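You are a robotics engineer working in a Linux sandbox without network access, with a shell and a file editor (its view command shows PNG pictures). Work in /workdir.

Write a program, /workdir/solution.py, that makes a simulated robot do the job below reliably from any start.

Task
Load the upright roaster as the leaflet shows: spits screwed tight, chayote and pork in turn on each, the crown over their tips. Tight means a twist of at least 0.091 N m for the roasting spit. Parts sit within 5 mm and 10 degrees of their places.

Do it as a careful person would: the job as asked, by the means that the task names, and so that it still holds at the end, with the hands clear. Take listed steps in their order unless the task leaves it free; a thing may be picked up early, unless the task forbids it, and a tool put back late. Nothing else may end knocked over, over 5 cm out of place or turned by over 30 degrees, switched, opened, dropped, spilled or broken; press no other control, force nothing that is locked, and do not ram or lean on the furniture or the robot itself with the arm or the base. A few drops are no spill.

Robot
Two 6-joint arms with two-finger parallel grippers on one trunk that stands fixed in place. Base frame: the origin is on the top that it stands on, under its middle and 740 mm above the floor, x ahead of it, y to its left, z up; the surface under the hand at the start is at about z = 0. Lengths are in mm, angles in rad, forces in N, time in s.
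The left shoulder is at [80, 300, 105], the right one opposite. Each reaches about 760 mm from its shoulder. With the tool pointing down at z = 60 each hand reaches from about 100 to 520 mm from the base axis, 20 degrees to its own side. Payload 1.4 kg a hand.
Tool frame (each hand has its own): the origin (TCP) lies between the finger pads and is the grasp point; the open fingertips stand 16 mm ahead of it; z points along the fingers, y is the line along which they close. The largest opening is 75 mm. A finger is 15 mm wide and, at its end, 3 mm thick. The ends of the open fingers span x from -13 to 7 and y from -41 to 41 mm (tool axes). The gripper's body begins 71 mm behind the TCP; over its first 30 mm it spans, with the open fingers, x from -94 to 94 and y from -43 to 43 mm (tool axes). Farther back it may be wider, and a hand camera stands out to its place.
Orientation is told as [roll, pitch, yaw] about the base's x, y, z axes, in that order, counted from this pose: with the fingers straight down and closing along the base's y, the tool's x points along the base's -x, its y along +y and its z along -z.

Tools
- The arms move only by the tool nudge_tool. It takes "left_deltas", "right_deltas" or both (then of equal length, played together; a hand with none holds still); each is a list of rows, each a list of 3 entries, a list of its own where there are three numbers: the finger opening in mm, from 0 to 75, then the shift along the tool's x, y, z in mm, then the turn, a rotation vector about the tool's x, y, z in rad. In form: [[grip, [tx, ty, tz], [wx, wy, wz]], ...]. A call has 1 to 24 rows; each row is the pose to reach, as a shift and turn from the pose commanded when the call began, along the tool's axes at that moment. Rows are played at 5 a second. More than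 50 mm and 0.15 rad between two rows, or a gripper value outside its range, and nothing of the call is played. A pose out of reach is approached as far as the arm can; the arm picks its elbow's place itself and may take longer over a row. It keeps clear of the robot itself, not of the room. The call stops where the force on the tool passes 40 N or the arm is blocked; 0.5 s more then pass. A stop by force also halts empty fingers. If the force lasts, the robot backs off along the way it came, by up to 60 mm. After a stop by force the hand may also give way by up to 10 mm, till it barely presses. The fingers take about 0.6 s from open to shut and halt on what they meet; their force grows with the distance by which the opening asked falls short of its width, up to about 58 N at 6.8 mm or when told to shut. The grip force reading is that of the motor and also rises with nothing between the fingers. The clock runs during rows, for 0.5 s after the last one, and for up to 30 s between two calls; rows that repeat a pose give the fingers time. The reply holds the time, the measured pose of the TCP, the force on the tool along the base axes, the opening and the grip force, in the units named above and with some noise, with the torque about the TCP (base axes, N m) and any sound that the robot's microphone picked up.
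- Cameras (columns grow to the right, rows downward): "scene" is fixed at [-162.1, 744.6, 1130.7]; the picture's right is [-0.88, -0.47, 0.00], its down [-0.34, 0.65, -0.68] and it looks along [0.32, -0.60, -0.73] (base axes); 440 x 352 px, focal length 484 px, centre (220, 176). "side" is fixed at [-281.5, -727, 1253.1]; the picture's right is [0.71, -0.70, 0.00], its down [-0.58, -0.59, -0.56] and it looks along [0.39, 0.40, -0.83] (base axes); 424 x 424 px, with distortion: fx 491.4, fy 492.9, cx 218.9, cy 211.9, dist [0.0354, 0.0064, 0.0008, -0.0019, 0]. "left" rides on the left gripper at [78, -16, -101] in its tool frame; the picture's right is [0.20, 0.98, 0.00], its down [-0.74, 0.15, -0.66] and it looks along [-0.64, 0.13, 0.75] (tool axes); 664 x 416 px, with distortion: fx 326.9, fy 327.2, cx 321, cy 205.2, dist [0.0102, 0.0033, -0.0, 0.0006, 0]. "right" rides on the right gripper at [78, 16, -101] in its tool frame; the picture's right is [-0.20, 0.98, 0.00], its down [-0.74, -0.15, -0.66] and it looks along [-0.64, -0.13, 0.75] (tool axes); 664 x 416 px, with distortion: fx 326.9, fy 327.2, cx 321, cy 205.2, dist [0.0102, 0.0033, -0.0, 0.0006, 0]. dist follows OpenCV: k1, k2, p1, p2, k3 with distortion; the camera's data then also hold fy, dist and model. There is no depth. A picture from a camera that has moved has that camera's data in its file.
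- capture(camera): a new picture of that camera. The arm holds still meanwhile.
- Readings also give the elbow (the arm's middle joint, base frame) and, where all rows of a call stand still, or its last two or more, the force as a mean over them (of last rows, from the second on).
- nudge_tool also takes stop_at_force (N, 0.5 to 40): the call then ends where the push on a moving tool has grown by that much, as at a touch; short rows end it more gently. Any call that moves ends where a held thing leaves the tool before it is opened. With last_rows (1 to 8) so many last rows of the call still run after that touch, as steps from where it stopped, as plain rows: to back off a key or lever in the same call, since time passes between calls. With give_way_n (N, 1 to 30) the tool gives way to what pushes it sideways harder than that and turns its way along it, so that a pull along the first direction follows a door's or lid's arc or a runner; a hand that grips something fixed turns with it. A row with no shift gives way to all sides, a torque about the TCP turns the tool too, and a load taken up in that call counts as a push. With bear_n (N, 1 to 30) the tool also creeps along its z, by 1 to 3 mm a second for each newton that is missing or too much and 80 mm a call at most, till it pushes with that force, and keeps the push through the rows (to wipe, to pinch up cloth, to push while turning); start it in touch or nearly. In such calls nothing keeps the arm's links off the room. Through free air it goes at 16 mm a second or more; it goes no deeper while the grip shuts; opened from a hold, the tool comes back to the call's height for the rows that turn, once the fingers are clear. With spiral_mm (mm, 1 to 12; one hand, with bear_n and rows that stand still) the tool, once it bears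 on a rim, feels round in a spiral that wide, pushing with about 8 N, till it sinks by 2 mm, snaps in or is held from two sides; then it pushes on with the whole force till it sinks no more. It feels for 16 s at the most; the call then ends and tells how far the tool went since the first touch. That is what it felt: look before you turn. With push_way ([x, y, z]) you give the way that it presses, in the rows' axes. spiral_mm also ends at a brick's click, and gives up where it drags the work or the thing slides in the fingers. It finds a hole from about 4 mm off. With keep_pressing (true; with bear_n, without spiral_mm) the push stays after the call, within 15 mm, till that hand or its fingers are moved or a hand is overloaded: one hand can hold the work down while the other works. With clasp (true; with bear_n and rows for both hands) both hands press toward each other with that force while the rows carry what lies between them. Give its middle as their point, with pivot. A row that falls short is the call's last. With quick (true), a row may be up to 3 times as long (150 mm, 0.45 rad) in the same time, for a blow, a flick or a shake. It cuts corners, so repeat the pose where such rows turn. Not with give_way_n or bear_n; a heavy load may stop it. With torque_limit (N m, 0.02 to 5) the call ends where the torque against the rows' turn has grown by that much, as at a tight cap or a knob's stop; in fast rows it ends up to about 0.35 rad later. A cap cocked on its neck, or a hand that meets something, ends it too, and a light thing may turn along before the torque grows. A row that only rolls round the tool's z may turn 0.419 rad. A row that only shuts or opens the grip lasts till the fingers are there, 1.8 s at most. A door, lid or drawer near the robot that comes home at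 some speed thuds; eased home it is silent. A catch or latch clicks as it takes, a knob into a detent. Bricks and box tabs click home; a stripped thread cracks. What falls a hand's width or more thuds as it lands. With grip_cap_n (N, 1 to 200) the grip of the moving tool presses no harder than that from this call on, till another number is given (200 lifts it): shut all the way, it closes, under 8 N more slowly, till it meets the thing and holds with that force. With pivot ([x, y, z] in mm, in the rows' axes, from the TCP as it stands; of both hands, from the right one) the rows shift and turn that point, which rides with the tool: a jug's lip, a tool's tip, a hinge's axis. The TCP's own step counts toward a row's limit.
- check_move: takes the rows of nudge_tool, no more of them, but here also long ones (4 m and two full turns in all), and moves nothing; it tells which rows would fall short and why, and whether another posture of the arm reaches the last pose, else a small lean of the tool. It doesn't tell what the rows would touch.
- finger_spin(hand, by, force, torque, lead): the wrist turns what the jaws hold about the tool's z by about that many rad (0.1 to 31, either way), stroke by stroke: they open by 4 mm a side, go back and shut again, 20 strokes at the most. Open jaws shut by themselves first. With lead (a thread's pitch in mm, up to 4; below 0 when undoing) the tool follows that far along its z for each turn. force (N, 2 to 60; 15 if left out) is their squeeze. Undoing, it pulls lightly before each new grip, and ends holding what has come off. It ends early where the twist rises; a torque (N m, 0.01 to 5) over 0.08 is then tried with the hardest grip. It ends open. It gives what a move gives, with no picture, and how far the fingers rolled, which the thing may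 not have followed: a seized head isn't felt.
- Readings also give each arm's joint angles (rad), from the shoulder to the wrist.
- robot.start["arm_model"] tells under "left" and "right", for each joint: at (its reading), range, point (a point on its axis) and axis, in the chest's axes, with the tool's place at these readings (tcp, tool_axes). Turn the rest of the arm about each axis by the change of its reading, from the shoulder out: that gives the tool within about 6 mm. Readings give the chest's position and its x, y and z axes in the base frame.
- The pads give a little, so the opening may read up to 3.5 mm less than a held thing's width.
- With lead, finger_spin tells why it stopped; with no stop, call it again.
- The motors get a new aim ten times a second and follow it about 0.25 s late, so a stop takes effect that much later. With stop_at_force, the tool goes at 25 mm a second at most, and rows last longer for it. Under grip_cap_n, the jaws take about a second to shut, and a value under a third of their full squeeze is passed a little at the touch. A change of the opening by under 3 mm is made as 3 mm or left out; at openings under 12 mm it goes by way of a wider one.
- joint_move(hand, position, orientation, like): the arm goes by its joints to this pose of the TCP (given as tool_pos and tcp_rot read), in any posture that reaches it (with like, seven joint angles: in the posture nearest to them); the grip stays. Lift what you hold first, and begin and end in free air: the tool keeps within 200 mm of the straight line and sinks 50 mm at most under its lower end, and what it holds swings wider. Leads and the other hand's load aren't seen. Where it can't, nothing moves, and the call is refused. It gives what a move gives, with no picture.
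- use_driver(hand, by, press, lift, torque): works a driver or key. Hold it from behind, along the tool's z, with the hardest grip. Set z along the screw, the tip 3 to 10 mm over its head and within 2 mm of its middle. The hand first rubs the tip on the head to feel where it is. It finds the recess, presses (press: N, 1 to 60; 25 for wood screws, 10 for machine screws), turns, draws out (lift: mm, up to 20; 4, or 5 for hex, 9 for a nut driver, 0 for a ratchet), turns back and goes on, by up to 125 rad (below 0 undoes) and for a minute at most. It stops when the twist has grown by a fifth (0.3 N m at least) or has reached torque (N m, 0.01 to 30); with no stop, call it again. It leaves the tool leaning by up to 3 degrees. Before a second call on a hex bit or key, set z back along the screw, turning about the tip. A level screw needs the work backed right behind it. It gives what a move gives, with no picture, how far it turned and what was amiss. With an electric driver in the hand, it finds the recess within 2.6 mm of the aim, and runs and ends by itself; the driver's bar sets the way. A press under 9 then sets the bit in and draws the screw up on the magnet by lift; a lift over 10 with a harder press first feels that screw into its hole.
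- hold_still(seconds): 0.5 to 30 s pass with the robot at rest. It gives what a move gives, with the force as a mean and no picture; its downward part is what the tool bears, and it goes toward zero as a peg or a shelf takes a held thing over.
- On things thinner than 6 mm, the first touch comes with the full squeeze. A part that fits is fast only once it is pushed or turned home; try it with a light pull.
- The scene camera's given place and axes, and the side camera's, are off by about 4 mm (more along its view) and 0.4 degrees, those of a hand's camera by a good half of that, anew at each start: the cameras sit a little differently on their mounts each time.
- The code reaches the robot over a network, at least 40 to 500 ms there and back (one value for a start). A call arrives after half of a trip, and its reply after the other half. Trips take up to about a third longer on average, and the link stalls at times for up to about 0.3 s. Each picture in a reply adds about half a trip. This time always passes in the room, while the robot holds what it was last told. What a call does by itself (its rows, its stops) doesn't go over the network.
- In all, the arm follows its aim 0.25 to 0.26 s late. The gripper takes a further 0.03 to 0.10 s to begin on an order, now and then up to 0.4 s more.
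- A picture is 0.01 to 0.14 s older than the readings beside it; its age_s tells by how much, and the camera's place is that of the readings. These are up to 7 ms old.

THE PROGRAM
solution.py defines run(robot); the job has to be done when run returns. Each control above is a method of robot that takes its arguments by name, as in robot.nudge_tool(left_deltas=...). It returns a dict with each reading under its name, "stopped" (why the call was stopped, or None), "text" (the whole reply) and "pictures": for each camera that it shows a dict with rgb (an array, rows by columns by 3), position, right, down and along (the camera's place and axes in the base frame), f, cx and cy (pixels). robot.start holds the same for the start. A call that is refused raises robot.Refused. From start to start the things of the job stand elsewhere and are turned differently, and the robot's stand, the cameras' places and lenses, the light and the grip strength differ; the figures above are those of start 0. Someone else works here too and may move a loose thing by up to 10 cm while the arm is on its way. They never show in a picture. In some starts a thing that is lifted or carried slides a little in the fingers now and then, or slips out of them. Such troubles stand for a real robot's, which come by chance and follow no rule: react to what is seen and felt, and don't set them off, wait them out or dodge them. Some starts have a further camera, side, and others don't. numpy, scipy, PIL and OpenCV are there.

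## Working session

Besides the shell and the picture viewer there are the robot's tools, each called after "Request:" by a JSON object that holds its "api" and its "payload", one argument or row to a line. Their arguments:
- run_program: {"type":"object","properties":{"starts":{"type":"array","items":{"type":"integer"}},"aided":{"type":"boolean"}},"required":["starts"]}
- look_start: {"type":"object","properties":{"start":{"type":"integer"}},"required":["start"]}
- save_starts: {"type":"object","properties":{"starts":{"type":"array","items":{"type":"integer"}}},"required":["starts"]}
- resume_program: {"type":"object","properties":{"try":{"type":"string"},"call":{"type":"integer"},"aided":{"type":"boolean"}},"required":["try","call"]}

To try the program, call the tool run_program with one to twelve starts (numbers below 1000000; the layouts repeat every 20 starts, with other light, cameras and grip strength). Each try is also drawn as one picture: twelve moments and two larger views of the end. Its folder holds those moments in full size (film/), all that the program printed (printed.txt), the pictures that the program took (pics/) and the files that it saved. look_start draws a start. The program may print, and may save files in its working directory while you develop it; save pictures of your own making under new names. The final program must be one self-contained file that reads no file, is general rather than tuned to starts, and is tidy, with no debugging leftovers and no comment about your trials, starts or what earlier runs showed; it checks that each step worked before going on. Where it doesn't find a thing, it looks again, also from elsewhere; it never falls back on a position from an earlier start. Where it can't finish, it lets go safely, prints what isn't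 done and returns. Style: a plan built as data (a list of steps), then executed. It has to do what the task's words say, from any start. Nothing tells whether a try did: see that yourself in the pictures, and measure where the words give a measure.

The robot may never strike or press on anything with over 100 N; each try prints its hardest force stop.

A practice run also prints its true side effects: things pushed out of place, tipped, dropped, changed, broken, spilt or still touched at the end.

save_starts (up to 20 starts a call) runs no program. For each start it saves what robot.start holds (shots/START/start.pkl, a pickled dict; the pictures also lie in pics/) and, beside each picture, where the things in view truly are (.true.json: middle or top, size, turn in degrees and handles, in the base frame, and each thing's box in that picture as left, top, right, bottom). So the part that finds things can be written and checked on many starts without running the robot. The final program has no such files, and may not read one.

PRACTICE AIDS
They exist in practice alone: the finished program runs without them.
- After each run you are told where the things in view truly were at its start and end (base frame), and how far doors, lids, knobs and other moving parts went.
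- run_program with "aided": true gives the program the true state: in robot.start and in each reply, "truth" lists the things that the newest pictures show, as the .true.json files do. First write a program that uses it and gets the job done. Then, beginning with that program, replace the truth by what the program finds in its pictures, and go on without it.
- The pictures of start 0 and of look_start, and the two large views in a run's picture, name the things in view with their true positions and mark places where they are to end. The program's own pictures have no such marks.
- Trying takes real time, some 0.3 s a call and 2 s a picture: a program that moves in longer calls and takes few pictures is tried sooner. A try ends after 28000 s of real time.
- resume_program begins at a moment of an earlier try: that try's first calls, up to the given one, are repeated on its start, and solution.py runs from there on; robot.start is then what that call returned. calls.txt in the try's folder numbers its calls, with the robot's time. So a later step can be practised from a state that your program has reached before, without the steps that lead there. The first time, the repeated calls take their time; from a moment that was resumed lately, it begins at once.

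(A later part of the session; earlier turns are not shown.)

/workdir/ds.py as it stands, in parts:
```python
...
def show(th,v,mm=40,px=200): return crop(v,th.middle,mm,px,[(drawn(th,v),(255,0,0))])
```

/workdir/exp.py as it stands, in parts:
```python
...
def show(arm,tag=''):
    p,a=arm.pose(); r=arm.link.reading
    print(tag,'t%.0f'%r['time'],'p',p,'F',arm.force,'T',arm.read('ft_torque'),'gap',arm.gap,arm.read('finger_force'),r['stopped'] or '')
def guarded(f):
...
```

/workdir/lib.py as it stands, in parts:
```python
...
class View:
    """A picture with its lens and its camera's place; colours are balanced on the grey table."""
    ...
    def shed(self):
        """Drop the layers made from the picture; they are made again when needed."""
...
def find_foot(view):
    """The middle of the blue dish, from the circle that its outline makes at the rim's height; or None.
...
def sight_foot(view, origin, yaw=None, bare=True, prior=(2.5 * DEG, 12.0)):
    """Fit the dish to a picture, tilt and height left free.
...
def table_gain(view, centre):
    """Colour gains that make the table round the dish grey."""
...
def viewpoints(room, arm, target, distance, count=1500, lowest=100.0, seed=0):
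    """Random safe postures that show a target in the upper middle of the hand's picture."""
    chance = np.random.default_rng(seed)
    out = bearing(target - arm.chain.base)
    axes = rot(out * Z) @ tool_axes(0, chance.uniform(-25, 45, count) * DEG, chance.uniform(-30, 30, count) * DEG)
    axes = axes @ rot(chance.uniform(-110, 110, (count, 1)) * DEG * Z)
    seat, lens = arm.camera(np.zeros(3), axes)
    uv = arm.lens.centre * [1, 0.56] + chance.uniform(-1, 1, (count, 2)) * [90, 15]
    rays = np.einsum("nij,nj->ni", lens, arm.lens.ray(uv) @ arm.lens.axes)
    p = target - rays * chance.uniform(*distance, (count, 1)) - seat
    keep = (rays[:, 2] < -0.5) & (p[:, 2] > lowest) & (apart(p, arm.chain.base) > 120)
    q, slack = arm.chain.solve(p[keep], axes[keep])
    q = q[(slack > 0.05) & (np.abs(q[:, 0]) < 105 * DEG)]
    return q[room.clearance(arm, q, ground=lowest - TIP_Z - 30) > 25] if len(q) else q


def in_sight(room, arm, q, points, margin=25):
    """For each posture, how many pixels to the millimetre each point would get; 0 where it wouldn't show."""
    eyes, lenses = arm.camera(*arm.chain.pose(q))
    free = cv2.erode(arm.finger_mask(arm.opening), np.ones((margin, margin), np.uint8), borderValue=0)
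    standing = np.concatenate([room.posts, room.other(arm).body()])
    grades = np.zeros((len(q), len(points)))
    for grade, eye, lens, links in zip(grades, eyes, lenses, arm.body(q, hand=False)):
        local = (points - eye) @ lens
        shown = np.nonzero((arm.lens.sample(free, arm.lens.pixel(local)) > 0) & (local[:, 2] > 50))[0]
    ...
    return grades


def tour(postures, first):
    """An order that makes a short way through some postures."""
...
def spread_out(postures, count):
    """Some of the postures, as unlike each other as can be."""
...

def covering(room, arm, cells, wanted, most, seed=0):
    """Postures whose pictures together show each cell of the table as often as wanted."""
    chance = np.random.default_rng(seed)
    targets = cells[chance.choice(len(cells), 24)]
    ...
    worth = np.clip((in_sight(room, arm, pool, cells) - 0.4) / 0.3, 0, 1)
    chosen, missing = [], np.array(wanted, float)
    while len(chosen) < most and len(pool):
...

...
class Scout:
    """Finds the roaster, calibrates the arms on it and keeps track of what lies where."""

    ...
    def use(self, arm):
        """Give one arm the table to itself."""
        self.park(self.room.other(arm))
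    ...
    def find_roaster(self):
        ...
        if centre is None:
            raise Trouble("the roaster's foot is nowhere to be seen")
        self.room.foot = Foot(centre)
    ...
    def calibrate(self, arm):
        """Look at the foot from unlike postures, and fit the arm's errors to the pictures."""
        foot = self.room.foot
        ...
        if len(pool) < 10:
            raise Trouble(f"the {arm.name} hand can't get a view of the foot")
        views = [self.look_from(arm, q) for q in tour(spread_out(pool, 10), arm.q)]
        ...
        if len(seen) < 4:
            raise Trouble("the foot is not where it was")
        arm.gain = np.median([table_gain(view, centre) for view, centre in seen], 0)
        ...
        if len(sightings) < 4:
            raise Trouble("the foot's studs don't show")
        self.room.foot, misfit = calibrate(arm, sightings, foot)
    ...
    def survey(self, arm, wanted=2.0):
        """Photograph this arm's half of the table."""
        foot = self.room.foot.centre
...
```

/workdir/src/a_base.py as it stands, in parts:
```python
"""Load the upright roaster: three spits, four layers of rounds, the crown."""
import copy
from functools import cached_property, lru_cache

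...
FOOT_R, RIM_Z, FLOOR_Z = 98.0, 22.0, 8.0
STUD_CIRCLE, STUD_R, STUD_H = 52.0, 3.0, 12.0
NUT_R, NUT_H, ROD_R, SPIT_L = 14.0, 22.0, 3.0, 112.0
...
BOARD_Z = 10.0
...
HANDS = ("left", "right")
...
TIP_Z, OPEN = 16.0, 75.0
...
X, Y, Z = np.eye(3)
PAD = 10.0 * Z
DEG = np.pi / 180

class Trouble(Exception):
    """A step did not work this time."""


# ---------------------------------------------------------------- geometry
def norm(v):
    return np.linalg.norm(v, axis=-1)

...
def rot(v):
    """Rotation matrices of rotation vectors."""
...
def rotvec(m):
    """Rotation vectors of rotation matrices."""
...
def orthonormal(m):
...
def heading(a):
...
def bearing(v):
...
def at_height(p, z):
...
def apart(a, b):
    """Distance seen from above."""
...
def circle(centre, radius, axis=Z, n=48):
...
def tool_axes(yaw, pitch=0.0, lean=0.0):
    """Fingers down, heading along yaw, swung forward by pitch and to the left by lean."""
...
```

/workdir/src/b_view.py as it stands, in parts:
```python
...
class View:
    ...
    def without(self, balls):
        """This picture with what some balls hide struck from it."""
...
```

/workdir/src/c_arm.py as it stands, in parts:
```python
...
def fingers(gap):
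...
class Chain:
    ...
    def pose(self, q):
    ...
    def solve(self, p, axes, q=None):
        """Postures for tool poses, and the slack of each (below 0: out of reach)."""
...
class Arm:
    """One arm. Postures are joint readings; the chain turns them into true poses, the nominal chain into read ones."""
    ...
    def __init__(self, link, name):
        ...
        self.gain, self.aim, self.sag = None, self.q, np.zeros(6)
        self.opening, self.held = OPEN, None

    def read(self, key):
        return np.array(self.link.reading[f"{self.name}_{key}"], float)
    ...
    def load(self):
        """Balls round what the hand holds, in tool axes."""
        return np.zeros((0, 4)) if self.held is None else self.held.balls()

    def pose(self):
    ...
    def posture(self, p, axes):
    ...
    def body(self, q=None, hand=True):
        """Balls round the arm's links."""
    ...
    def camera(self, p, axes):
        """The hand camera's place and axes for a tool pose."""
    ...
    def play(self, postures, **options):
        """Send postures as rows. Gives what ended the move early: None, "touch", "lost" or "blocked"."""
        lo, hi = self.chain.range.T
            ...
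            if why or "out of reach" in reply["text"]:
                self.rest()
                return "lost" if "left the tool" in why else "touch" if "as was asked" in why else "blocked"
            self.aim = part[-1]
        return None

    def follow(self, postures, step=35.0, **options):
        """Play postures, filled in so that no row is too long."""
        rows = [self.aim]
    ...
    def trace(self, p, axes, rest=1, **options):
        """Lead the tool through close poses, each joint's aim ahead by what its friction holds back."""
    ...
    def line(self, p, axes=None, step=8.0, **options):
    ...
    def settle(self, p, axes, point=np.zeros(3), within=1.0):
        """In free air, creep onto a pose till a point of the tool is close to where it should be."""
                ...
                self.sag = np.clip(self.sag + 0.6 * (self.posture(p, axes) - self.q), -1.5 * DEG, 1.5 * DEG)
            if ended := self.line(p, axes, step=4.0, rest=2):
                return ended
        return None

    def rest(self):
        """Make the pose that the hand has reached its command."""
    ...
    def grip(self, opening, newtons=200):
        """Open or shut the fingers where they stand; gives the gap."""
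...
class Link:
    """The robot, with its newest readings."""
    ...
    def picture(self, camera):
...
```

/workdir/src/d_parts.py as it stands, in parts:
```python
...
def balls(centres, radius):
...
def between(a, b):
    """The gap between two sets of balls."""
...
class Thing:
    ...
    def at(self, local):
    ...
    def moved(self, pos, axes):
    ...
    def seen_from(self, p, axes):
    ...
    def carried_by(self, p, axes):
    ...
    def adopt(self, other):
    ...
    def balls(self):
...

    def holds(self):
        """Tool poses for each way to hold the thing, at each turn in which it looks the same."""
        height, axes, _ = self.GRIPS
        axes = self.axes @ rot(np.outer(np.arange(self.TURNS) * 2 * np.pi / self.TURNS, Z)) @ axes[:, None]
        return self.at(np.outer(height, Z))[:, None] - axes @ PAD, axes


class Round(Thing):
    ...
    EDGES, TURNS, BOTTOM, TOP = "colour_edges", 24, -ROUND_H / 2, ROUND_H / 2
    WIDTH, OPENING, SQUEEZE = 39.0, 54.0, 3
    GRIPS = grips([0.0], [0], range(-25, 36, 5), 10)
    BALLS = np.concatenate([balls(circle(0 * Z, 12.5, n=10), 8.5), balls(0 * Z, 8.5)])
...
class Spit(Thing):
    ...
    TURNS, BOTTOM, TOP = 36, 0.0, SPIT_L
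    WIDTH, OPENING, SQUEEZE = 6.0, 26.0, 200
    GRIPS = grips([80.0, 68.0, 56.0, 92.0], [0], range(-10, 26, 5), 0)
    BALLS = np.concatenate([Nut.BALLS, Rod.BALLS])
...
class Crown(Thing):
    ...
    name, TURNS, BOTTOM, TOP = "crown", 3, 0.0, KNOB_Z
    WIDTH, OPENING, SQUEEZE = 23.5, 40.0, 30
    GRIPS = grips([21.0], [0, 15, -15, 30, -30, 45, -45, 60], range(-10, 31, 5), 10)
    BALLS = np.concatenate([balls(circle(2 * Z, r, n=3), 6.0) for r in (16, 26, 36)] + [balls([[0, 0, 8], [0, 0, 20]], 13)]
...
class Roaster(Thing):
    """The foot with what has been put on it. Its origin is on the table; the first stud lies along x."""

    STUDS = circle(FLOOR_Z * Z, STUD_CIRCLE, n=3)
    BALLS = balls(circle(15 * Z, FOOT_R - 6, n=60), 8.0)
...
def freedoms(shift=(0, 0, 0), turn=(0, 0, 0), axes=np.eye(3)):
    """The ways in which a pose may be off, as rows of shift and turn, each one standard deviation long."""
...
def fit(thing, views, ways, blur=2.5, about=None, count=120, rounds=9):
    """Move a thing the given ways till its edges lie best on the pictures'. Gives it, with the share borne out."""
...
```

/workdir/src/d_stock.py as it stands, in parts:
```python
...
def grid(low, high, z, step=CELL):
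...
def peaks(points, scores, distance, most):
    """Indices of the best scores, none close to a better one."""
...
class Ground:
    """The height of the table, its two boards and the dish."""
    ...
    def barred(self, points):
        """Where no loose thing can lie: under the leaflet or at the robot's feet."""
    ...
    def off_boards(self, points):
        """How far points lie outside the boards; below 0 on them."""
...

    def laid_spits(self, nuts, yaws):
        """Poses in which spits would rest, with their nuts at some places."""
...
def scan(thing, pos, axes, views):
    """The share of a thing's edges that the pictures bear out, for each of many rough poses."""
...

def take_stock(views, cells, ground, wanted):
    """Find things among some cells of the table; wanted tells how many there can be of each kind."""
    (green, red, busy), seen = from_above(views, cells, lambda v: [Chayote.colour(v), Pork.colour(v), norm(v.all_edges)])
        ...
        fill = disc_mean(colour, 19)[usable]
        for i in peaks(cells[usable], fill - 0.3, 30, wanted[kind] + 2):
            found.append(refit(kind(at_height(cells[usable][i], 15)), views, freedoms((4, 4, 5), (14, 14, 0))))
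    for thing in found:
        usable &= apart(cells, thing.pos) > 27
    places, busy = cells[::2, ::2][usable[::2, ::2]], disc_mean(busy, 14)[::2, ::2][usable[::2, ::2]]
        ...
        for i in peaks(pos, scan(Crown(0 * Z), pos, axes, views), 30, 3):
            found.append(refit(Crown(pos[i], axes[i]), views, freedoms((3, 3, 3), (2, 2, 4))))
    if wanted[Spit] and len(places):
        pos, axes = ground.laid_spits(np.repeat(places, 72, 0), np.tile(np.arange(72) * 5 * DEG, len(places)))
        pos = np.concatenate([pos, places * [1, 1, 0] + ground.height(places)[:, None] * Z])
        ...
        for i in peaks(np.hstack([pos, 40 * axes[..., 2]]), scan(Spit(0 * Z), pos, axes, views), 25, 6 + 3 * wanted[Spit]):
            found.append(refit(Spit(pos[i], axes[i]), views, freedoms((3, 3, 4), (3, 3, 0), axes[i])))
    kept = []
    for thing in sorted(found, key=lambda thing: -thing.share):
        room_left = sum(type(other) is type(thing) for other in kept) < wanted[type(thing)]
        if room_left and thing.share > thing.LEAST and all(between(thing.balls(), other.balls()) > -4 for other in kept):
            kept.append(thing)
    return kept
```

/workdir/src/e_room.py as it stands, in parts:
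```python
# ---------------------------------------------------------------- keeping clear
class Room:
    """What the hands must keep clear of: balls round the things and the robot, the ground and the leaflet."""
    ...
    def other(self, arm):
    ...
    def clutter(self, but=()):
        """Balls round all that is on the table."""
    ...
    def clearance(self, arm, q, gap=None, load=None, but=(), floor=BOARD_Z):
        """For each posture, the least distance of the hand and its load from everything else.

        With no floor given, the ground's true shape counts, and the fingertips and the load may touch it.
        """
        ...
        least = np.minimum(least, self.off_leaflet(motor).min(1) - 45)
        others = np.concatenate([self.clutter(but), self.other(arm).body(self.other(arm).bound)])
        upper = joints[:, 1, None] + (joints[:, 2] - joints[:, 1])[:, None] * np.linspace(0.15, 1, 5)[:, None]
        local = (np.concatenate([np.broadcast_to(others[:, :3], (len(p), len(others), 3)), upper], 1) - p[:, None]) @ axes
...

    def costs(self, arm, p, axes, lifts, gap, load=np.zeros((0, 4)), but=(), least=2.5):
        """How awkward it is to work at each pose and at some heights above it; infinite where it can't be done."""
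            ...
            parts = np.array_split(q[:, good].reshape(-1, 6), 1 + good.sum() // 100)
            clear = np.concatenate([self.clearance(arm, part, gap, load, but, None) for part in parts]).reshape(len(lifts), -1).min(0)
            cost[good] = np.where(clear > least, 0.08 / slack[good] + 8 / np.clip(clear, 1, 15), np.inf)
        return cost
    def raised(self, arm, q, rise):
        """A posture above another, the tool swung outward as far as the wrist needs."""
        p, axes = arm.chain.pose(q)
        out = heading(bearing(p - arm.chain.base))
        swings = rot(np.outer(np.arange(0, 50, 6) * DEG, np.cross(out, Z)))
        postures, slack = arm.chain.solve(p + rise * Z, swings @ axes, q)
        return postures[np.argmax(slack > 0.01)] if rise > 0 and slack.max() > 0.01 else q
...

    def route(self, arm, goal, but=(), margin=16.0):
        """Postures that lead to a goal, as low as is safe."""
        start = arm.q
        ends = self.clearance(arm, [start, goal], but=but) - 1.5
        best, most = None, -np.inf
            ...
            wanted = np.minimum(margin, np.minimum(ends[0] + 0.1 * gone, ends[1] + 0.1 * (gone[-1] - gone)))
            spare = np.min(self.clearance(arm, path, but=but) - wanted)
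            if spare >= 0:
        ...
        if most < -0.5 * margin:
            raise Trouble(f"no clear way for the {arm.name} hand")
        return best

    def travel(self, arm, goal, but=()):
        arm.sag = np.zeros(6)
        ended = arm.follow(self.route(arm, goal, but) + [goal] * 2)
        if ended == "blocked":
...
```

```bash
cd /workdir; python3 - <<'E'
s=open('src/e_room.py').read()
s=s.replace('''        others = np.concatenate([self.clutter(but), self.other(arm).body(self.other(arm).bound)])
''','''        other = self.other(arm)
        others = np.concatenate([self.clutter(but), other.body(other.parked if floor is None else other.q)])
''')
s=s.replace("With no floor given, the ground's true shape counts, and the fingertips and the load may touch it.","With no floor given, the hand is at work: the other arm is parked, the ground's true shape counts,\n        and the fingertips and the load may touch it.")
s=s.replace("def costs(self, arm, p, axes, lifts, gap, load=np.zeros((0, 4)), but=(), least=2.5):","def costs(self, arm, p, axes, lifts, gap, but=()):")
s=s.replace("self.clearance(arm, part, gap, load, but, None)","self.clearance(arm, part, gap, NOTHING, but, None)").replace("clear > least","clear > 2.5")
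s=s.replace('''        ends = self.clearance(arm, [start, goal], but=but) - 1.5''','''        ends = self.clearance(arm, [start, goal], floor=TRAVEL_Z) - 1.5''')
s=s.replace("self.clearance(arm, path, but=but) - wanted","self.clearance(arm, path, floor=TRAVEL_Z) - wanted")
s=s.replace("def route(self, arm, goal, but=(), margin=16.0)","def route(self, arm, goal, margin=16.0)")
s=s.replace("def travel(self, arm, goal, but=()):","def travel(self, arm, goal):").replace("self.route(arm, goal, but)","self.route(arm, goal)")
s=s.replace('''        ended = arm.follow(self.route(arm, goal) + [goal] * 2)
        if ended == "blocked":
            raise Trouble(f"the {arm.name} hand was stopped on its way")
        return ended
''','''        arm.follow(self.route(arm, goal) + [goal] * 2)
''')
s=s.replace("class Room:",'''TRAVEL_Z = 24.0


class Room:''')
open('src/e_room.py','w').write(s)

s=open('src/a_base.py').read()
s=s.replace("PAD = 10.0 * Z\n","PAD, NOTHING = 10.0 * Z, np.zeros((0, 4))\n")
open('src/a_base.py','w').write(s)

s=open('src/c_arm.py').read()
s=s.replace("return np.zeros((0, 4)) if self.held","return NOTHING if self.held")
s=s.replace('''self.opening, self.held = OPEN, None
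''','''self.opening, self.held = OPEN, None
        self.parked = self.chain.solve(at_height(self.chain.base + [130, self.side * 190, 0], 150), tool_axes(self.side * 55 * DEG, 15 * DEG))[0]
''')
s=s.replace('''"""Send postures as rows. Gives what ended the move early: None, "touch", "lost" or "blocked"."""''','''"""Send postures as rows. Tells whether a stop that was asked for ended the move early."""''')
s=s.replace('''                self.rest()
                return "lost" if "left the tool" in why else "touch" if "as was asked" in why else "blocked"
            self.aim = part[-1]
        return None
''','''                self.rest()
                if "as was asked" in why:
                    return True
                raise Trouble(f"the {self.name} hand was stopped: {why or 'out of reach'}")
            self.aim = part[-1]
        return False
''')
s=s.replace('''            if ended := self.line(p, axes, step=4.0, rest=2):
                return ended
        return None
''','''            self.line(p, axes, step=4.0, rest=2)
''')
s=s.replace('''    def rest(self):''','''    def lower(self, p, axes, early=6.0, beyond=6.0):
        """Go down to a pose and a little beyond it, feeling for a touch. Tells how far above the pose it came; None without one."""
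        touched = self.pose()[0][2] > p[2] + early + 2 and self.line(p + early * Z, axes, step=5.0, rest=0, stop_at_force=8)
        if touched or self.line(p - beyond * Z, axes, step=1.2, stop_at_force=4):
            return self.pose()[0][2] - p[2]
        return None

    def lift(self, rise):
        """Go straight up, as far as the arm can."""
        p, axes = self.pose()
        rises = np.linspace(0, rise, 12)
        slack = self.chain.solve(p + np.outer(rises, Z), axes, self.q)[1]
        self.line(p + rises[np.cumprod(slack > min(slack[0], 0.005) - 0.002).sum() - 1] * Z)

    def rest(self):''')
open('src/c_arm.py','w').write(s)

s=open('src/f_cal.py').read()
s=s.replace("ground=lowest - TIP_Z - 30","floor=lowest - TIP_Z - 30")
s=s.replace('''    eyes, lenses = arm.camera(*arm.chain.pose(q))
''','''    p, axes = arm.chain.pose(q)
    eyes, lenses = arm.camera(p, axes)
    held = np.concatenate([p[:, None] + arm.load[:, :3] @ np.swapaxes(axes, 1, 2), np.tile(arm.load[:, 3:], (len(q), 1, 1))], 2)
''')
s=s.replace("zip(grades, eyes, lenses, arm.body(q, hand=False))","zip(grades, eyes, lenses, np.concatenate([arm.body(q, hand=False), held], 1))")
open('src/f_cal.py','w').write(s)

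s=open('src/d_stock.py').read()
s=s.replace('''def take_stock(views, cells, ground, wanted):
    """Find things among some cells of the table; wanted tells how many there can be of each kind."""''','''def take_stock(views, cells, ground, wanted, known):
    """Find things among some cells of the table, besides the known; wanted tells how many there can be of each kind."""''')
s=s.replace("for other in kept):\n            kept.append","for other in kept + known):\n            kept.append")
s=s.replace("        for i in peaks(cells[usable], fill - 0.3, 30, wanted[kind] + 2):","        for i in peaks(cells[usable], fill - 0.3, 30, 8):")
open('src/d_stock.py','w').write(s)

s=open('src/d_parts.py').read()
s=s.replace('''    def holds(self):
        """Tool poses for each way to hold the thing, at each turn in which it looks the same."""
        height, axes, _ = self.GRIPS
        axes = self.axes @ rot(np.outer(np.arange(self.TURNS) * 2 * np.pi / self.TURNS, Z)) @ axes[:, None]
        return self.at(np.outer(height, Z))[:, None] - axes @ PAD, axes
''','''    def holds(self, held=None):
        """Tool poses for each way to hold the thing (or for the way it is held), at each turn in which it looks the same."""
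        turns = self.axes @ rot(np.outer(np.arange(self.TURNS) * 2 * np.pi / self.TURNS, Z))
        if held is not None:
            axes = turns[None] @ held.axes.T
            return self.pos - axes @ held.pos, axes
        height, axes, _ = self.GRIPS
        axes = turns @ axes[:, None]
        return self.at(np.outer(height, Z))[:, None] - axes @ PAD, axes
''')
s=s.replace('''    WIDTH, OPENING, SQUEEZE = 39.0, 54.0, 3
''','''    WIDTH, OPENING, SQUEEZE, LIFT = 39.0, 54.0, 3, 28.0
    PLAY, PLAY_IN_HAND = ((4, 4, 0), (0, 0, 0)), ((3, 0.7, 1.5), (1.5, 4, 0))
''')
s=s.replace('''    WIDTH, OPENING, SQUEEZE = 6.0, 26.0, 200
''','''    WIDTH, OPENING, SQUEEZE, LIFT = 6.0, 24.0, 200, 50.0
    PLAY, PLAY_IN_HAND = ((5, 5, 0), (0, 0, 0)), ((1.5, 0.5, 1), (1, 2, 0))
''')
s=s.replace('''    WIDTH, OPENING, SQUEEZE = 23.5, 40.0, 30
''','''    WIDTH, OPENING, SQUEEZE, LIFT = 23.5, 40.0, 30, 30.0
    PLAY, PLAY_IN_HAND = ((4, 4, 2), (0, 0, 3)), ((2, 0.7, 2), (1, 3, 3))
''')
open('src/d_parts.py','w').write(s)
E
cat > src/g_job.py <<'E'
# ---------------------------------------------------------------- taking bearings
COUNTS = {Spit: 3, Chayote: 6, Pork: 6, Crown: 1}


class Scout:
    """Finds the roaster, calibrates the arms on it and keeps track of what lies where."""

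    def __init__(self, robot):
        self.link = Link(robot)
        self.arms = [Arm(self.link, name) for name in HANDS]
        self.room = Room(self.arms)
        self.views, self.counts, self.seed = [], dict(COUNTS), itertools.count()

    def park(self, arm):
        if np.abs(arm.q - arm.parked).max() > 0.1:
            self.room.travel(arm, arm.parked)

    def use(self, arm):
        """Give one arm the table to itself."""
        self.park(self.room.other(arm))
        return arm

    def by_distance(self, place):
        return sorted(self.arms, key=lambda arm: abs(apart(place, arm.chain.base) - 250))

    def look(self, arm):
        return arm.look().without(np.concatenate([self.room.posts, arm.body(hand=False), self.room.other(arm).body()]))

    def look_from(self, arm, postures):
        """A picture from each of the postures that there is a clear way to."""
        views = []
        for q in tour(postures, arm.q):
            with contextlib.suppress(NoWay):
                self.room.travel(arm, q)
                views.append(self.look(arm))
        return views

    def peek(self, arm, p, axes, points):
        """A picture of some points from a pose, or from as near to it as shows them."""
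        rise, swing, back, aside = (a.reshape(-1, 1) for a in np.meshgrid([0, 15, 35], [0, -8, 8, -16, 16, -28, 28], [0, -20, 20, -45], [0, -22, 22]))
        level = np.array([np.cross(Z, axes[:, 1]), axes[:, 1] * [1, 1, 0]])
        q, slack = arm.chain.solve(p + rise * Z + np.hstack([back, aside]) @ level, axes @ rot(swing * DEG * Y))
        effort = norm(np.hstack([rise / 2, 2 * swing, back, aside]))[slack > 0.01]
        q = q[slack > 0.01]
        if not len(q):
            raise Trouble(f"the {arm.name} hand doesn't reach there")
        shown = (in_sight(self.room, arm, q, points, 11) > 0).mean(1)
        self.room.travel(arm, q[np.argmax(shown - effort / 250 - np.maximum(9 - self.room.clearance(arm, q), 0) / 3)])
        return self.look(arm)

    def find_roaster(self):
        for arm in self.arms:
            self.park(arm)
        centre = find_foot(View(self.link.picture("scene")))
        for swing, arm in itertools.product((-40, -15, -60), self.arms):
            if centre is None:
                axes = tool_axes(arm.side * swing * DEG, 12 * DEG)
                place = at_height(arm.chain.base + 230 * heading(arm.side * swing * DEG), 170)
                self.room.travel(self.use(arm), arm.chain.solve(place, axes)[0])
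                centre = find_foot(self.look(arm))
        if centre is None:
            raise Trouble("the roaster's foot is nowhere to be seen")
        self.room.roaster = Roaster(centre)

    def calibrate(self, arm, first):
        """Look at the foot from unlike postures, and fit the arm's errors to the pictures."""
        foot = self.room.roaster
        pool = viewpoints(self.room, self.use(arm), foot.pos + 15 * Z, (230, 440), lowest=100, seed=next(self.seed))
        pool = pool[(in_sight(self.room, arm, pool, foot.pos + circle(RIM_Z * Z, 70, n=8)) > 0).all(1)]
        if len(pool) < 10:
            raise Trouble(f"the {arm.name} hand can't get a view of the foot")
        views = self.look_from(arm, spread_out(pool, 10))
        seen = [(view, centre) for view in views if (centre := find_foot(view)) is not None]
        if len(seen) < 4:
            raise Trouble("the foot is not where it was")
        arm.gain = np.median([table_gain(view, centre) for view, centre in seen], 0)
        for view in views:
            view.gain = arm.gain
            view.shed()
        sightings, yaw = [], None
        for view, centre in seen:
            sighting = sight_foot(view, centre, yaw)
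            if sighting and sighting["studs"] >= 2:
                sightings.append((view, sighting))
                yaw = bearing(sighting["axes"][:, 0])
        if len(sightings) < 4:
            raise Trouble("the foot's studs don't show")
        self.room.roaster, misfit = calibrate(arm, sightings, foot, first)
        if misfit > 1.5:
            raise Trouble(f"the {arm.name} hand's pictures of the foot don't agree")
        for view in views:
            arm.place(view)
            view.shed()
        return views

    def survey(self, arm):
        """Photograph this arm's half of the table."""
        foot = self.room.roaster.pos
        cells = grid([110, foot[1] - 575], [600, foot[1] + 601], BOARD_Z, 25).reshape(-1, 3)
        behind = (cells[:, 0] > foot[0] + 150) & (np.abs(cells[:, 1] - foot[1]) < 170)
        cells = cells[(cells[:, 1] * arm.side > -30) & (apart(cells, foot) > 90) & (apart(cells, arm.chain.base) > 75) & ~behind]
        return self.look_from(arm, covering(self.room, self.use(arm), cells, 13, next(self.seed)))

    def take_bearings(self):
        """Find the roaster, calibrate both arms on it, and map the table."""
        self.room.ground, self.room.things, views = None, [], []
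        self.find_roaster()
        for i, arm in enumerate(self.by_distance(self.room.roaster.pos)):
            views += self.calibrate(arm, i == 0)
            views += self.survey(arm)
        roaster = self.room.roaster
        reaches = np.min([apart(roaster.at(roaster.STUDS), arm.chain.base) for arm in self.arms], 0)
        roaster.axes = roaster.axes @ rot(np.argmax(reaches) * 120 * DEG * Z)
        self.room.ground = Ground(roaster, views)
        self.restock(views, roaster.pos, 620)

    def restock(self, views, place, radius):
        """Replace what is known of the things round a place by what new pictures show."""
        room = self.room
        stacks = room.roaster.balls()[len(Roaster.BALLS):]
        cells = grid(np.maximum(place - radius - 60, [100, -900, 0]), np.minimum(place + radius + 60, [640, 900, 0]), 20)
        room.things = [thing for thing in room.things if apart(thing.middle, place) > radius]
        room.things += take_stock([view.without(stacks) for view in views], cells, room.ground, self.counts, room.things + [room.roaster])

    def look_round(self, place, radius=130.0):
        """Look afresh at the surroundings of a place."""
        cells = grid(place - radius, place + radius, BOARD_Z, 20).reshape(-1, 3)
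        cells = cells[(apart(cells, place) < radius) & ~self.room.ground.barred(cells)]
        arm = self.use(self.by_distance(place)[0])
        self.restock(self.look_from(arm, covering(self.room, arm, cells, 5, next(self.seed))), place, radius)

    def loose(self, kind):
        """The things of a kind that are still to be put on; looks over the whole table when none is known."""
        if not any(type(thing) is kind for thing in self.room.things):
            self.restock([view for arm in self.arms for view in self.survey(arm)], self.room.roaster.pos, 620)
        things = [thing for thing in self.room.things if type(thing) is kind]
        if not things:
            raise Trouble(f"no {kind.name} is to be seen")
        return things

    def sight(self, thing, view, play):
        """Correct a thing's pose by a picture."""
        found = fit(thing, [view], freedoms(*play))
        if found.share < thing.LEAST:
            raise Trouble(f"the {thing.name} is not where it was")
        thing.adopt(found)

    def sight_held(self, arm, view, play=None):
        """Correct how a thing sits in the hand by a picture."""
        p, axes = view.tool
        thing = arm.held.carried_by(p, axes)
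        frame = orthonormal(np.column_stack([np.cross(axes[:, 1], thing.axes[:, 2]), axes[:, 1], thing.axes[:, 2]]))
        found = fit(thing, [view], freedoms(*(play or thing.PLAY_IN_HAND), frame), about=p + axes @ PAD)
        if found.share < thing.LEAST:
            raise Trouble(f"the {thing.name} doesn't sit in the hand as it should")
        arm.held = found.seen_from(p, axes)
        return found


# ---------------------------------------------------------------- moving things
class Handler(Scout):
    """Picks things up, stands spits on their nuts and lays things down."""

    def __init__(self, robot):
        super().__init__(robot)
        self.site = None

    def pick_costs(self, arm, thing, held=None):
        """For each grip and turn, how awkward it is to take a thing from where it rests, or to leave it there."""
        return self.room.costs(arm, *thing.holds(held), (0, thing.LIFT), thing.OPENING, [thing])

    def take_hold(self, arm, thing, choice):
        """Look at a thing, and shut the fingers on it."""
        self.site, arm.opening = thing.middle, OPEN
        p, axes = (a[choice] for a in thing.holds())
        self.sight(thing, self.peek(self.use(arm), p + thing.LIFT * Z, axes, thing.balls()[:, :3]), thing.PLAY)
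        p, axes = (a[choice] for a in thing.holds())
        arm.opening = thing.OPENING
        self.room.travel(arm, arm.posture(p + thing.LIFT * Z, axes))
        arm.settle(p + thing.LIFT * Z, axes, PAD, 1.5)
        feel = isinstance(thing, Round) and thing.tilt == 0
        high = arm.lower(p, axes, 5.0, 8.0 if feel else 0.0)
        if high is not None:
            if high > 7:
                raise Trouble(f"the fingers met something above the {thing.name}")
            if feel:
                thing.pos[2] = (arm.pose()[0] + np.concatenate(fingers(arm.gap)) @ axes.T)[:, 2].min() - thing.BOTTOM
            arm.line(arm.pose()[0] + 1.5 * Z)
        if abs(arm.grip(0, thing.SQUEEZE) - thing.WIDTH) > 3.5:
            raise Trouble(f"the fingers didn't shut on the {thing.name}")
        arm.held = thing.seen_from(*arm.pose())
        arm.held.pos[1] -= arm.held.at(thing.GRIPS[0][choice[0]] * Z)[1]
        self.room.things = [other for other in self.room.things if other is not thing]

    def let_go(self, arm, opening=None):
        """Open the fingers and draw them up; gives the thing where it was left."""
        thing = arm.held.carried_by(*arm.pose())
        arm.grip(opening or thing.OPENING)
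        arm.held = None
        arm.lift(thing.LIFT)
        return thing

    def spots(self, thing, arms):
        """The thing at rest on free level places, those first that suit some arms best."""
        ground, reach = self.room.ground, apart(thing.BALLS, 0 * Z).max() + 9
        places = grid([150, ground.foot.pos[1] - 450], [480, ground.foot.pos[1] + 450], 0, 20).reshape(-1, 3)
        places[:, 2] = ground.height(places)
        level = (np.abs(ground.off_boards(places)) > reach + 3) & (apart(places, ground.foot.pos) > FOOT_R + reach + 10)
        places = places[level & (between(balls(places + 10 * Z, reach)[:, None], self.room.clutter([thing])) > 18)]
        effort = sum(((apart(places, arm.chain.base) - 320) / 80) ** 2 for arm in arms) + apart(places, thing.pos) / 300
        for i in peaks(places, np.exp(-effort / 10), 30, 30):
            for yaw in (0, 40, 80)[:3 if thing.TURNS == 3 else 1]:
                yield thing.moved(places[i] - thing.BOTTOM * Z, rot(yaw * DEG * Z))

    def lay_down(self, arm, spot):
        """Leave the held thing at a spot."""
        costs = self.pick_costs(arm, spot, arm.held)[0]
        if not np.isfinite(costs.min()):
            raise Trouble(f"the {spot.name} can't be put down there")
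        p, axes = (a[0, np.argmin(costs)] for a in spot.holds(arm.held))
        self.room.travel(arm, arm.posture(p + 25 * Z, axes))
        self.site = spot.pos
        self.sight_held(arm, self.look(arm))
        p, axes = (a[0, np.argmin(costs)] for a in spot.holds(arm.held))
        arm.settle(p + 25 * Z, axes, arm.held.pos, 2.0)
        if (arm.lower(p, axes, 6.0, 2.0 if isinstance(spot, Round) else 10.0) or 0) > 12:
            raise Trouble(f"something is in the {spot.name}'s way")
        spot.pos[:2] = self.let_go(arm).pos[:2]
        self.room.things.append(spot)

    def put_aside(self, arm, onward=None):
        """Lay the held thing down; where it can be, at a spot from which some arm can take it on."""
        thing, fallback = arm.held.carried_by(*arm.pose()), None
        for spot in self.spots(thing, [arm] + list(onward or [])[:1]):
            if np.isfinite(self.pick_costs(arm, spot, arm.held).min()):
                fallback = fallback or spot
                if not onward or self.best_hold([spot], onward):
                    return self.lay_down(arm, spot)
        if fallback is None:
            raise Trouble(f"there is no free place for the {thing.name}")
        return self.lay_down(arm, fallback)

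    def best_hold(self, things, onward):
        """The arm, thing, grip and turn that cost least, given what each grip costs each arm afterwards; or None."""
        best, least = None, np.inf
        for (arm, later), thing in itertools.product(onward.items(), things):
            costs = self.pick_costs(arm, thing) + (later + thing.GRIPS[2])[:, None]
            if costs.min() < least:
                best, least = (arm, thing, np.unravel_index(np.argmin(costs), costs.shape)), costs.min()
        return best

    def bring_closer(self, things, onward):
        """Move one of some things to where an arm can take it on."""
        reachable = [(arm, thing) for thing in things for arm in self.arms if np.isfinite(self.pick_costs(arm, thing).min())]
        for arm, thing in reachable:
            for spot in self.spots(thing, [arm, next(iter(onward))]):
                hold = self.best_hold([thing], {arm: self.pick_costs(arm, spot).min(1)})
                if hold and self.best_hold([spot], onward):
                    self.take_hold(*hold)
                    arm.lift(thing.LIFT)
                    return self.put_aside(arm, onward)
        raise Trouble(f"no hand can fetch a {things[0].name}")

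    def pinches(self, spit):
        """Ways to pinch a lying spit near its tip: where along it, tool poses, and a cost for each."""
        along, flip, pitch, lean = (a.ravel() for a in np.meshgrid([97.0, 86.0, 75.0], [0, np.pi], range(-20, 31, 5), [0, -7, 7, -14, 14]))
        axes = rot(np.outer(lean * DEG, spit.axes[:, 2])) @ tool_axes(bearing(spit.axes[:, 2]) + flip, pitch * DEG)
        return along, spit.at(np.outer(along, Z)) - axes @ PINCH, axes, (97 - along) / 8 + (pitch / 18) ** 2 + (lean / 6) ** 2

    def raising(self, arm, spit, along, p, axes):
        """The tool poses that swing a pinched spit up till it hangs; None where the arm can't."""
        start, t = p + axes @ PINCH, np.linspace(0, 1, 17)[1:, None]
        top = max(self.room.ground.height(spit.balls()[:, :3]).max(), BOARD_Z) + along + 14
        for share, pitch in itertools.product((1.0, 0.7, 0.35, 0.0, -0.5), (10, 20, 0, 30, -10)):
            way = (spit.pos - start) * [share, share, 0] * (1 - np.cos(t * np.pi / 2)) + (top - start[2]) * np.sin(t * np.pi / 2) * Z
            turns = axes @ rot(t * rotvec(axes.T @ tool_axes(bearing(axes[:, 1]) - np.pi / 2, pitch * DEG)))
            way = start + way - turns @ PINCH
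            if np.isfinite(self.room.costs(arm, way, turns, (0,), 8.0, [spit]).max()):
                return way, turns
        return None

    def best_pinch(self, spits, onward):
        """The arm, spit and pinch that cost least; or None."""
        offers = []
        for spit, arm in itertools.product(spits, self.arms):
            _, p, axes, costs = self.pinches(spit)
            costs = costs + self.room.costs(arm, p, axes, (0, 30), 20.0, [spit]) + (arm not in onward)
            offers += [(costs[i], arm, spit, i) for i in np.argsort(costs)[:10] if np.isfinite(costs[i])]
        for _, arm, spit, i in sorted(offers, key=lambda offer: offer[0]):
            if self.raising(arm, spit, *(a[i] for a in self.pinches(spit)[:3])):
                return arm, spit, i
        return None

    def pinch(self, arm):
        """Shut the fingers on a rod so lightly that it can swing between them."""
        for openings in itertools.islice(itertools.cycle([(12, 8.8, 5.6), (12, 9.0, 5.9), (12, 8.4, 5.3)]), 9):
            for opening in openings:
                arm.opening = opening
                arm.play([arm.aim] * 3, grip_cap_n=200)
            if arm.gap > 5.8 and 3 < arm.read("finger_force") < 13:
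                return
            arm.grip(16)
        raise Trouble("the fingers get no light hold of the spit")

    def stand_up(self, spits, onward):
        """Let one of the lying spits swing up in a light pinch, and stand it on its nut."""
        best = self.best_pinch(spits, onward)
        if best is None:
            raise Trouble("no hand gets at a spit's tip")
        arm, spit, i = best
        self.site, arm.opening = spit.middle, OPEN
        along, p, axes, _ = (a[i] for a in self.pinches(spit))
        self.sight(spit, self.peek(self.use(arm), p + 40 * Z, axes, spit.balls()[:, :3]), ((4, 4, 0), (0, 0, 3)))
        along, p, axes, _ = (a[i] for a in self.pinches(spit))
        arm.opening = 20.0
        self.room.travel(arm, arm.posture(p + 30 * Z, axes))
        arm.settle(p + 30 * Z, axes, PINCH)
        high = arm.lower(p, axes, 8.0, 5.0)
        if high is not None:
            if high > 10:
                raise Trouble("the fingers met something above the spit")
            arm.line(arm.pose()[0] + 0.5 * Z)
        self.pinch(arm)
        way = self.raising(arm, spit, along, *arm.pose())
        if way is None:
            raise Trouble("the spit can't be raised from there")
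        arm.trace(*way, rest=4)
        if abs(arm.grip(0, spit.SQUEEZE) - spit.WIDTH) > 2:
            raise Trouble("the spit slipped from the fingers")
        self.room.things.remove(spit)
        view = self.look(arm)
        p, axes = view.tool
        swings = rot(np.outer(np.arange(-40, 41, 2) * DEG, axes[:, 1]))
        pos = p + axes @ PINCH - along * swings[..., 2]
        best = np.argmax(scan(spit, pos, swings, [view]))
        arm.held = spit.moved(pos[best], swings[best]).seen_from(p, axes)
        self.sight_held(arm, view, ((2, 0.5, 3), (1, 2, 0)))
        self.put_aside(arm, onward)


# ---------------------------------------------------------------- loading the roaster
class Job(Handler):
    """The steps of the job."""

    def heights(self, goal):
        """How far above its place a part hovers, and from how far above it may be let go."""
        if isinstance(goal, Spit):
            return STUD_H + 8, 0.0
        return FLOOR_Z + SPIT_L + 10 - goal.pos[2] - goal.BOTTOM, max(85 - goal.pos[2], 4)

    def fit_costs(self, arm, goal, held=None):
        """For each grip and turn, how awkward it is to put a part in its place."""
        costs = self.room.costs(arm, *goal.holds(held), self.heights(goal), goal.WIDTH + 12)
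        if isinstance(goal, Spit):
            free = np.isfinite(self.room.costs(arm, *goal.holds(held), (0,), goal.WIDTH + 12))
            sweep = sum(np.cumprod([np.roll(free, way * i, 1) for i in range(1, 12)], 0).sum(0) for way in (-1, 1))
            costs += np.where(sweep >= 4, 40 / np.clip(sweep, 1, 16), np.inf)
        return costs

    def fetch(self, kind, k):
        """Get a part into a hand that can put it in its place."""
        goal = self.room.roaster.place(kind, k)
        onward = {arm: self.fit_costs(arm, goal).min(1) for arm in self.arms}
        onward = dict(sorted([item for item in onward.items() if np.isfinite(item[1].min())], key=lambda item: item[1].min()))
        if not onward:
            raise Trouble(f"no hand reaches the {kind.name}'s place")
        for _ in range(4):
            things = self.loose(kind)
            upright = [thing for thing in things if thing.tilt < 45 * DEG]
            if hold := self.best_hold(upright, onward):
                self.take_hold(*hold)
                hold[0].lift(25)
                return hold[0]
            if upright:
                self.bring_closer(upright, onward)
            else:
                self.stand_up(things, onward)
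        raise Trouble(f"no {kind.name} could be brought within reach")

    def over_place(self, arm, k, turn, rise=0.0):
        """The tool pose that has the held part at a height above its place."""
        p, axes = (a[0, turn] for a in self.room.roaster.place(type(arm.held), k).holds(arm.held))
        return p + rise * Z, axes

    def line_up(self, arm, k, turn, hover, play=None):
        """Measure the held part and the roaster in one picture."""
        roaster = self.room.roaster
        tops = roaster.at(roaster.STUDS) + (STUD_H if isinstance(arm.held, Spit) else SPIT_L) * Z
        points = np.concatenate([circle(top - drop * Z, 4, n=4) for top in (tops if k is None else [tops[k]]) for drop in (0, 10)])
        view = self.peek(arm, *self.over_place(arm, k, turn, hover), points)
        self.site = roaster.pos
        held = self.sight_held(arm, view, play)
        self.sight(roaster, view.without(held.balls() + [0, 0, 0, 2]), ((3, 3, 0), (0, 0, 1.5)))

    def best_turn(self, arm, k):
        costs = self.fit_costs(arm, self.room.roaster.place(type(arm.held), k), arm.held)[0]
        if not np.isfinite(costs.min()):
            raise Trouble(f"the {arm.held.name} sits too askew in the hand")
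        return np.argmin(costs)

    def set_spit(self, k):
        """Set a spit's nut on its stud."""
        arm = self.fetch(Spit, k)
        turn, hover = self.best_turn(arm, k), STUD_H + 8
        for _ in range(4):
            self.line_up(arm, k, turn, hover, ((1.5, 0.5, 3), (1, 2, 0)))
            p, axes = self.over_place(arm, k, turn, STUD_H)
            aside = 8.5 * axes[:, 1] * np.sign((arm.pose()[0] - p) @ axes[:, 1])
            arm.settle(p + aside + 8 * Z, axes, arm.held.pos, 1.5)
            high = arm.lower(p + aside, axes, 8.0, 8.0)
            if high is not None:
                arm.held.pos = arm.held.at(-high * Z)
            arm.lift(8)
            self.line_up(arm, k, turn, hover - 2, ((1.5, 0.5, 0), (1, 2, 0)))
            arm.settle(*self.over_place(arm, k, turn, STUD_H + 4), arm.held.pos, 0.6)
            high = arm.lower(*self.over_place(arm, k, turn), 20.0, 2.0)
            if high is not None and high < 6:
                self.room.roaster.stacks[k].append(Spit)
                self.counts[Spit] -= 1
                return
            arm.lift(10)
        raise Trouble("the nut doesn't go on its stud")

    def screw_tight(self, k):
        """Turn a spit clockwise, stroke by stroke, till its rod slips in the hardest grip."""
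        arm = next(arm for arm in self.arms if arm.held is not None)
        roaster, held = self.room.roaster, arm.held
        spit = roaster.place(Spit, k)
        roaster.stacks[k].clear()
        free = np.isfinite(self.room.costs(arm, *spit.holds(held), (0, 3), 20.0)[0])
        roaster.stacks[k].append(Spit)
        now = np.argmax(spit.holds(held)[1][0, :, :, 1] @ arm.pose()[1][:, 1])
        down, up = (np.cumprod(free[(now + way * np.arange(1, 18)) % spit.TURNS]).sum() for way in (-1, 1))
        low, high, turned = now - down, now + up, 0.0

        def sweep(first, last, **options):
            turns = spit.axes @ rot(np.outer(np.linspace(first, last, 2 * abs(last - first) + 1) * 10 * DEG, Z)) @ held.axes.T
            rise = max(3 - turned / 360, 0) * Z
            return arm.trace(spit.pos + rise - turns @ held.pos, turns, **options)

        while turned < 4.25 * 360:
            sweep(now, low)
            turned += 10 * (now - low)
            arm.grip(18)
            sweep(low, high, rest=2)
            now = high
            if abs(arm.grip(0) - spit.WIDTH) > 2:
                raise Trouble("the spit is no longer between the fingers")
        self.let_go(arm)

    def slip_on(self, kind, k):
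        """Thread a round on a spit, or the crown on all three."""
        arm, roaster = self.fetch(kind, k), self.room.roaster
        goal, turn = roaster.place(kind, k), self.best_turn(arm, k)
        hover, _ = self.heights(goal)
        for _ in range(3):
            self.line_up(arm, k, turn, hover)
            arm.settle(*self.over_place(arm, k, turn, hover - 4), arm.held.pos)
            before = arm.held.pos
            if not arm.line(*self.over_place(arm, k, turn, hover - 24), step=2.0, stop_at_force=5):
                self.sight_held(arm, self.look(arm))
                if norm(arm.held.pos - before) < 4:
                    break
            arm.lift(24)
        else:
            raise Trouble(f"the {kind.name} doesn't go over the tip")
        rises = np.arange(hover - 24, 1.5, -1.0)
        p, axes = self.over_place(arm, k, turn)
        clear = self.room.clearance(arm, arm.posture(p + np.outer(rises, Z), axes), kind.WIDTH + 12, NOTHING, floor=None) > 4
        arm.line(p + rises[max(np.cumprod(clear).sum() - 1, 0)] * Z, axes, step=5.0, stop_at_force=6)
        arm.grip(kind.WIDTH + 12)
        arm.held = None
        arm.lift(FLOOR_Z + SPIT_L + TIP_Z + 10 - arm.pose()[0][2])
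        self.counts[kind] -= 1
        if k is None:
            roaster.crowned = True
        else:
            roaster.stacks[k].append(kind)

    def clear_hands(self):
        for arm in self.arms:
            self.park(arm)

    def recover(self):
        """After a failed step: put down what is held, and look afresh at where the hand was at work."""
        for arm in self.arms:
            if arm.held is not None and abs(arm.gap - arm.held.WIDTH) < 5:
                arm.lift(20)
                self.put_aside(arm)
            elif arm.opening < OPEN:
                self.site = self.site if arm.held is None else arm.pose()[0]
                arm.held = None
                arm.grip(min(max(arm.gap + 10, arm.opening), OPEN))
                arm.lift(40)
                arm.opening = OPEN
        if self.room.ground and self.site is not None:
            self.look_round(at_height(self.site, 0))
        self.site = None


PLAN = [
    ("find the roaster and its parts", Job.take_bearings, ()),
    *[step for k in range(3) for step in ((f"set spit {k + 1} on its stud", Job.set_spit, (k,)),
                                          (f"screw spit {k + 1} tight", Job.screw_tight, (k,)))],
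    *[(f"put a {kind.name} on spit {k + 1} (layer {layer + 1})", Job.slip_on, (kind, k))
      for layer, kind in enumerate((Chayote, Pork, Chayote, Pork)) for k in range(3)],
    ("put the crown over the tips", Job.slip_on, (Crown, None)),
    ("take the hands clear", Job.clear_hands, ()),
]
TRIES = 5


def carry_out(job, title, step, arguments):
    """Do one step of the plan, with fresh tries after a trouble. Tells whether it worked."""
    for _ in range(TRIES):
        try:
            step(job, *arguments)
            return True
        except Trouble as trouble:
            print(f"{title}: {trouble}")
        with contextlib.suppress(Trouble):
            job.recover()
    return False


def run(robot):
    job = Job(robot)
    for i, step in enumerate(PLAN):
        if not carry_out(job, *step):
            with contextlib.suppress(Trouble):
                job.clear_hands()
            print("Not done:", "; ".join(title for title, _, _ in PLAN[i:]))
            return
    print("The roaster is loaded.")
E
python3 - <<'E'
s=open('/workdir/src/a_base.py').read()
s=s.replace("import copy\n","import contextlib\nimport copy\nimport itertools\n")
s=s.replace("PAD, NOTHING = 10.0 * Z,","PAD, PINCH, NOTHING = 10.0 * Z, 11.0 * Z,")
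s=s.replace('''    """A step did not work this time."""
''','''    """A step did not work this time."""


class NoWay(Trouble):
    """No clear way leads to a posture."""
''')
open('/workdir/src/a_base.py','w').write(s)
s=open('/workdir/src/e_room.py').read()
s=s.replace('raise Trouble(f"no clear way','raise NoWay(f"no clear way')
open('/workdir/src/e_room.py','w').write(s)
s=open('/workdir/src/f_cal.py').read()
s=s.replace("def covering(room, arm, cells, wanted, most, seed=0):","def covering(room, arm, cells, most, seed):").replace("as often as wanted","twice").replace("np.array(wanted, float)","np.full(len(cells), 2.0)")
open('/workdir/src/f_cal.py','w').write(s)
s=open('/workdir/src/d_stock.py').read()
s=s.replace('''freedoms((4, 4, 5), (14, 14, 0))))
''','''freedoms((4, 4, 5), (14, 14, 0))))
            ground.level_off(found[-1])
''')
s=s.replace('''    def laid_spits(''','''    def level_off(self, thing):
        """Set a thing flat on the ground, where it seems to lie so."""
        heights = self.height(circle(thing.pos, 8.0, n=8))
        on_edge = np.ptp(self.height(circle(thing.pos, 24.0, n=16))) > 0
        if thing.tilt < (11 if on_edge else 25) * DEG:
            z = heights[np.argmin(np.abs(heights - thing.BOTTOM - thing.pos[2]))]
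            thing.pos, thing.axes = at_height(thing.pos, z - thing.BOTTOM), rot(bearing(thing.axes[:, 0]) * Z)

    def laid_spits(''')
s=s.replace('''freedoms((3, 3, 3), (2, 2, 4))))
''','''freedoms((3, 3, 3), (2, 2, 4))))
            ground.level_off(found[-1])
''')
s=s.replace('''(3, 3, 0), axes[i])))
''','''(3, 3, 0), axes[i])))
            ground.level_off(found[-1])
''')
open('/workdir/src/d_stock.py','w').write(s)
s=open('/workdir/src/d_parts.py').read()
s=s.replace('''    STUDS = circle(FLOOR''','''    name, LEAST = "roaster", 0.2
    STUDS = circle(FLOOR''')
open('/workdir/src/d_parts.py','w').write(s)
E
python3 build.py; python3 -c "import lib"; wc -l lib.py
```

```text
1884 lib.py
```

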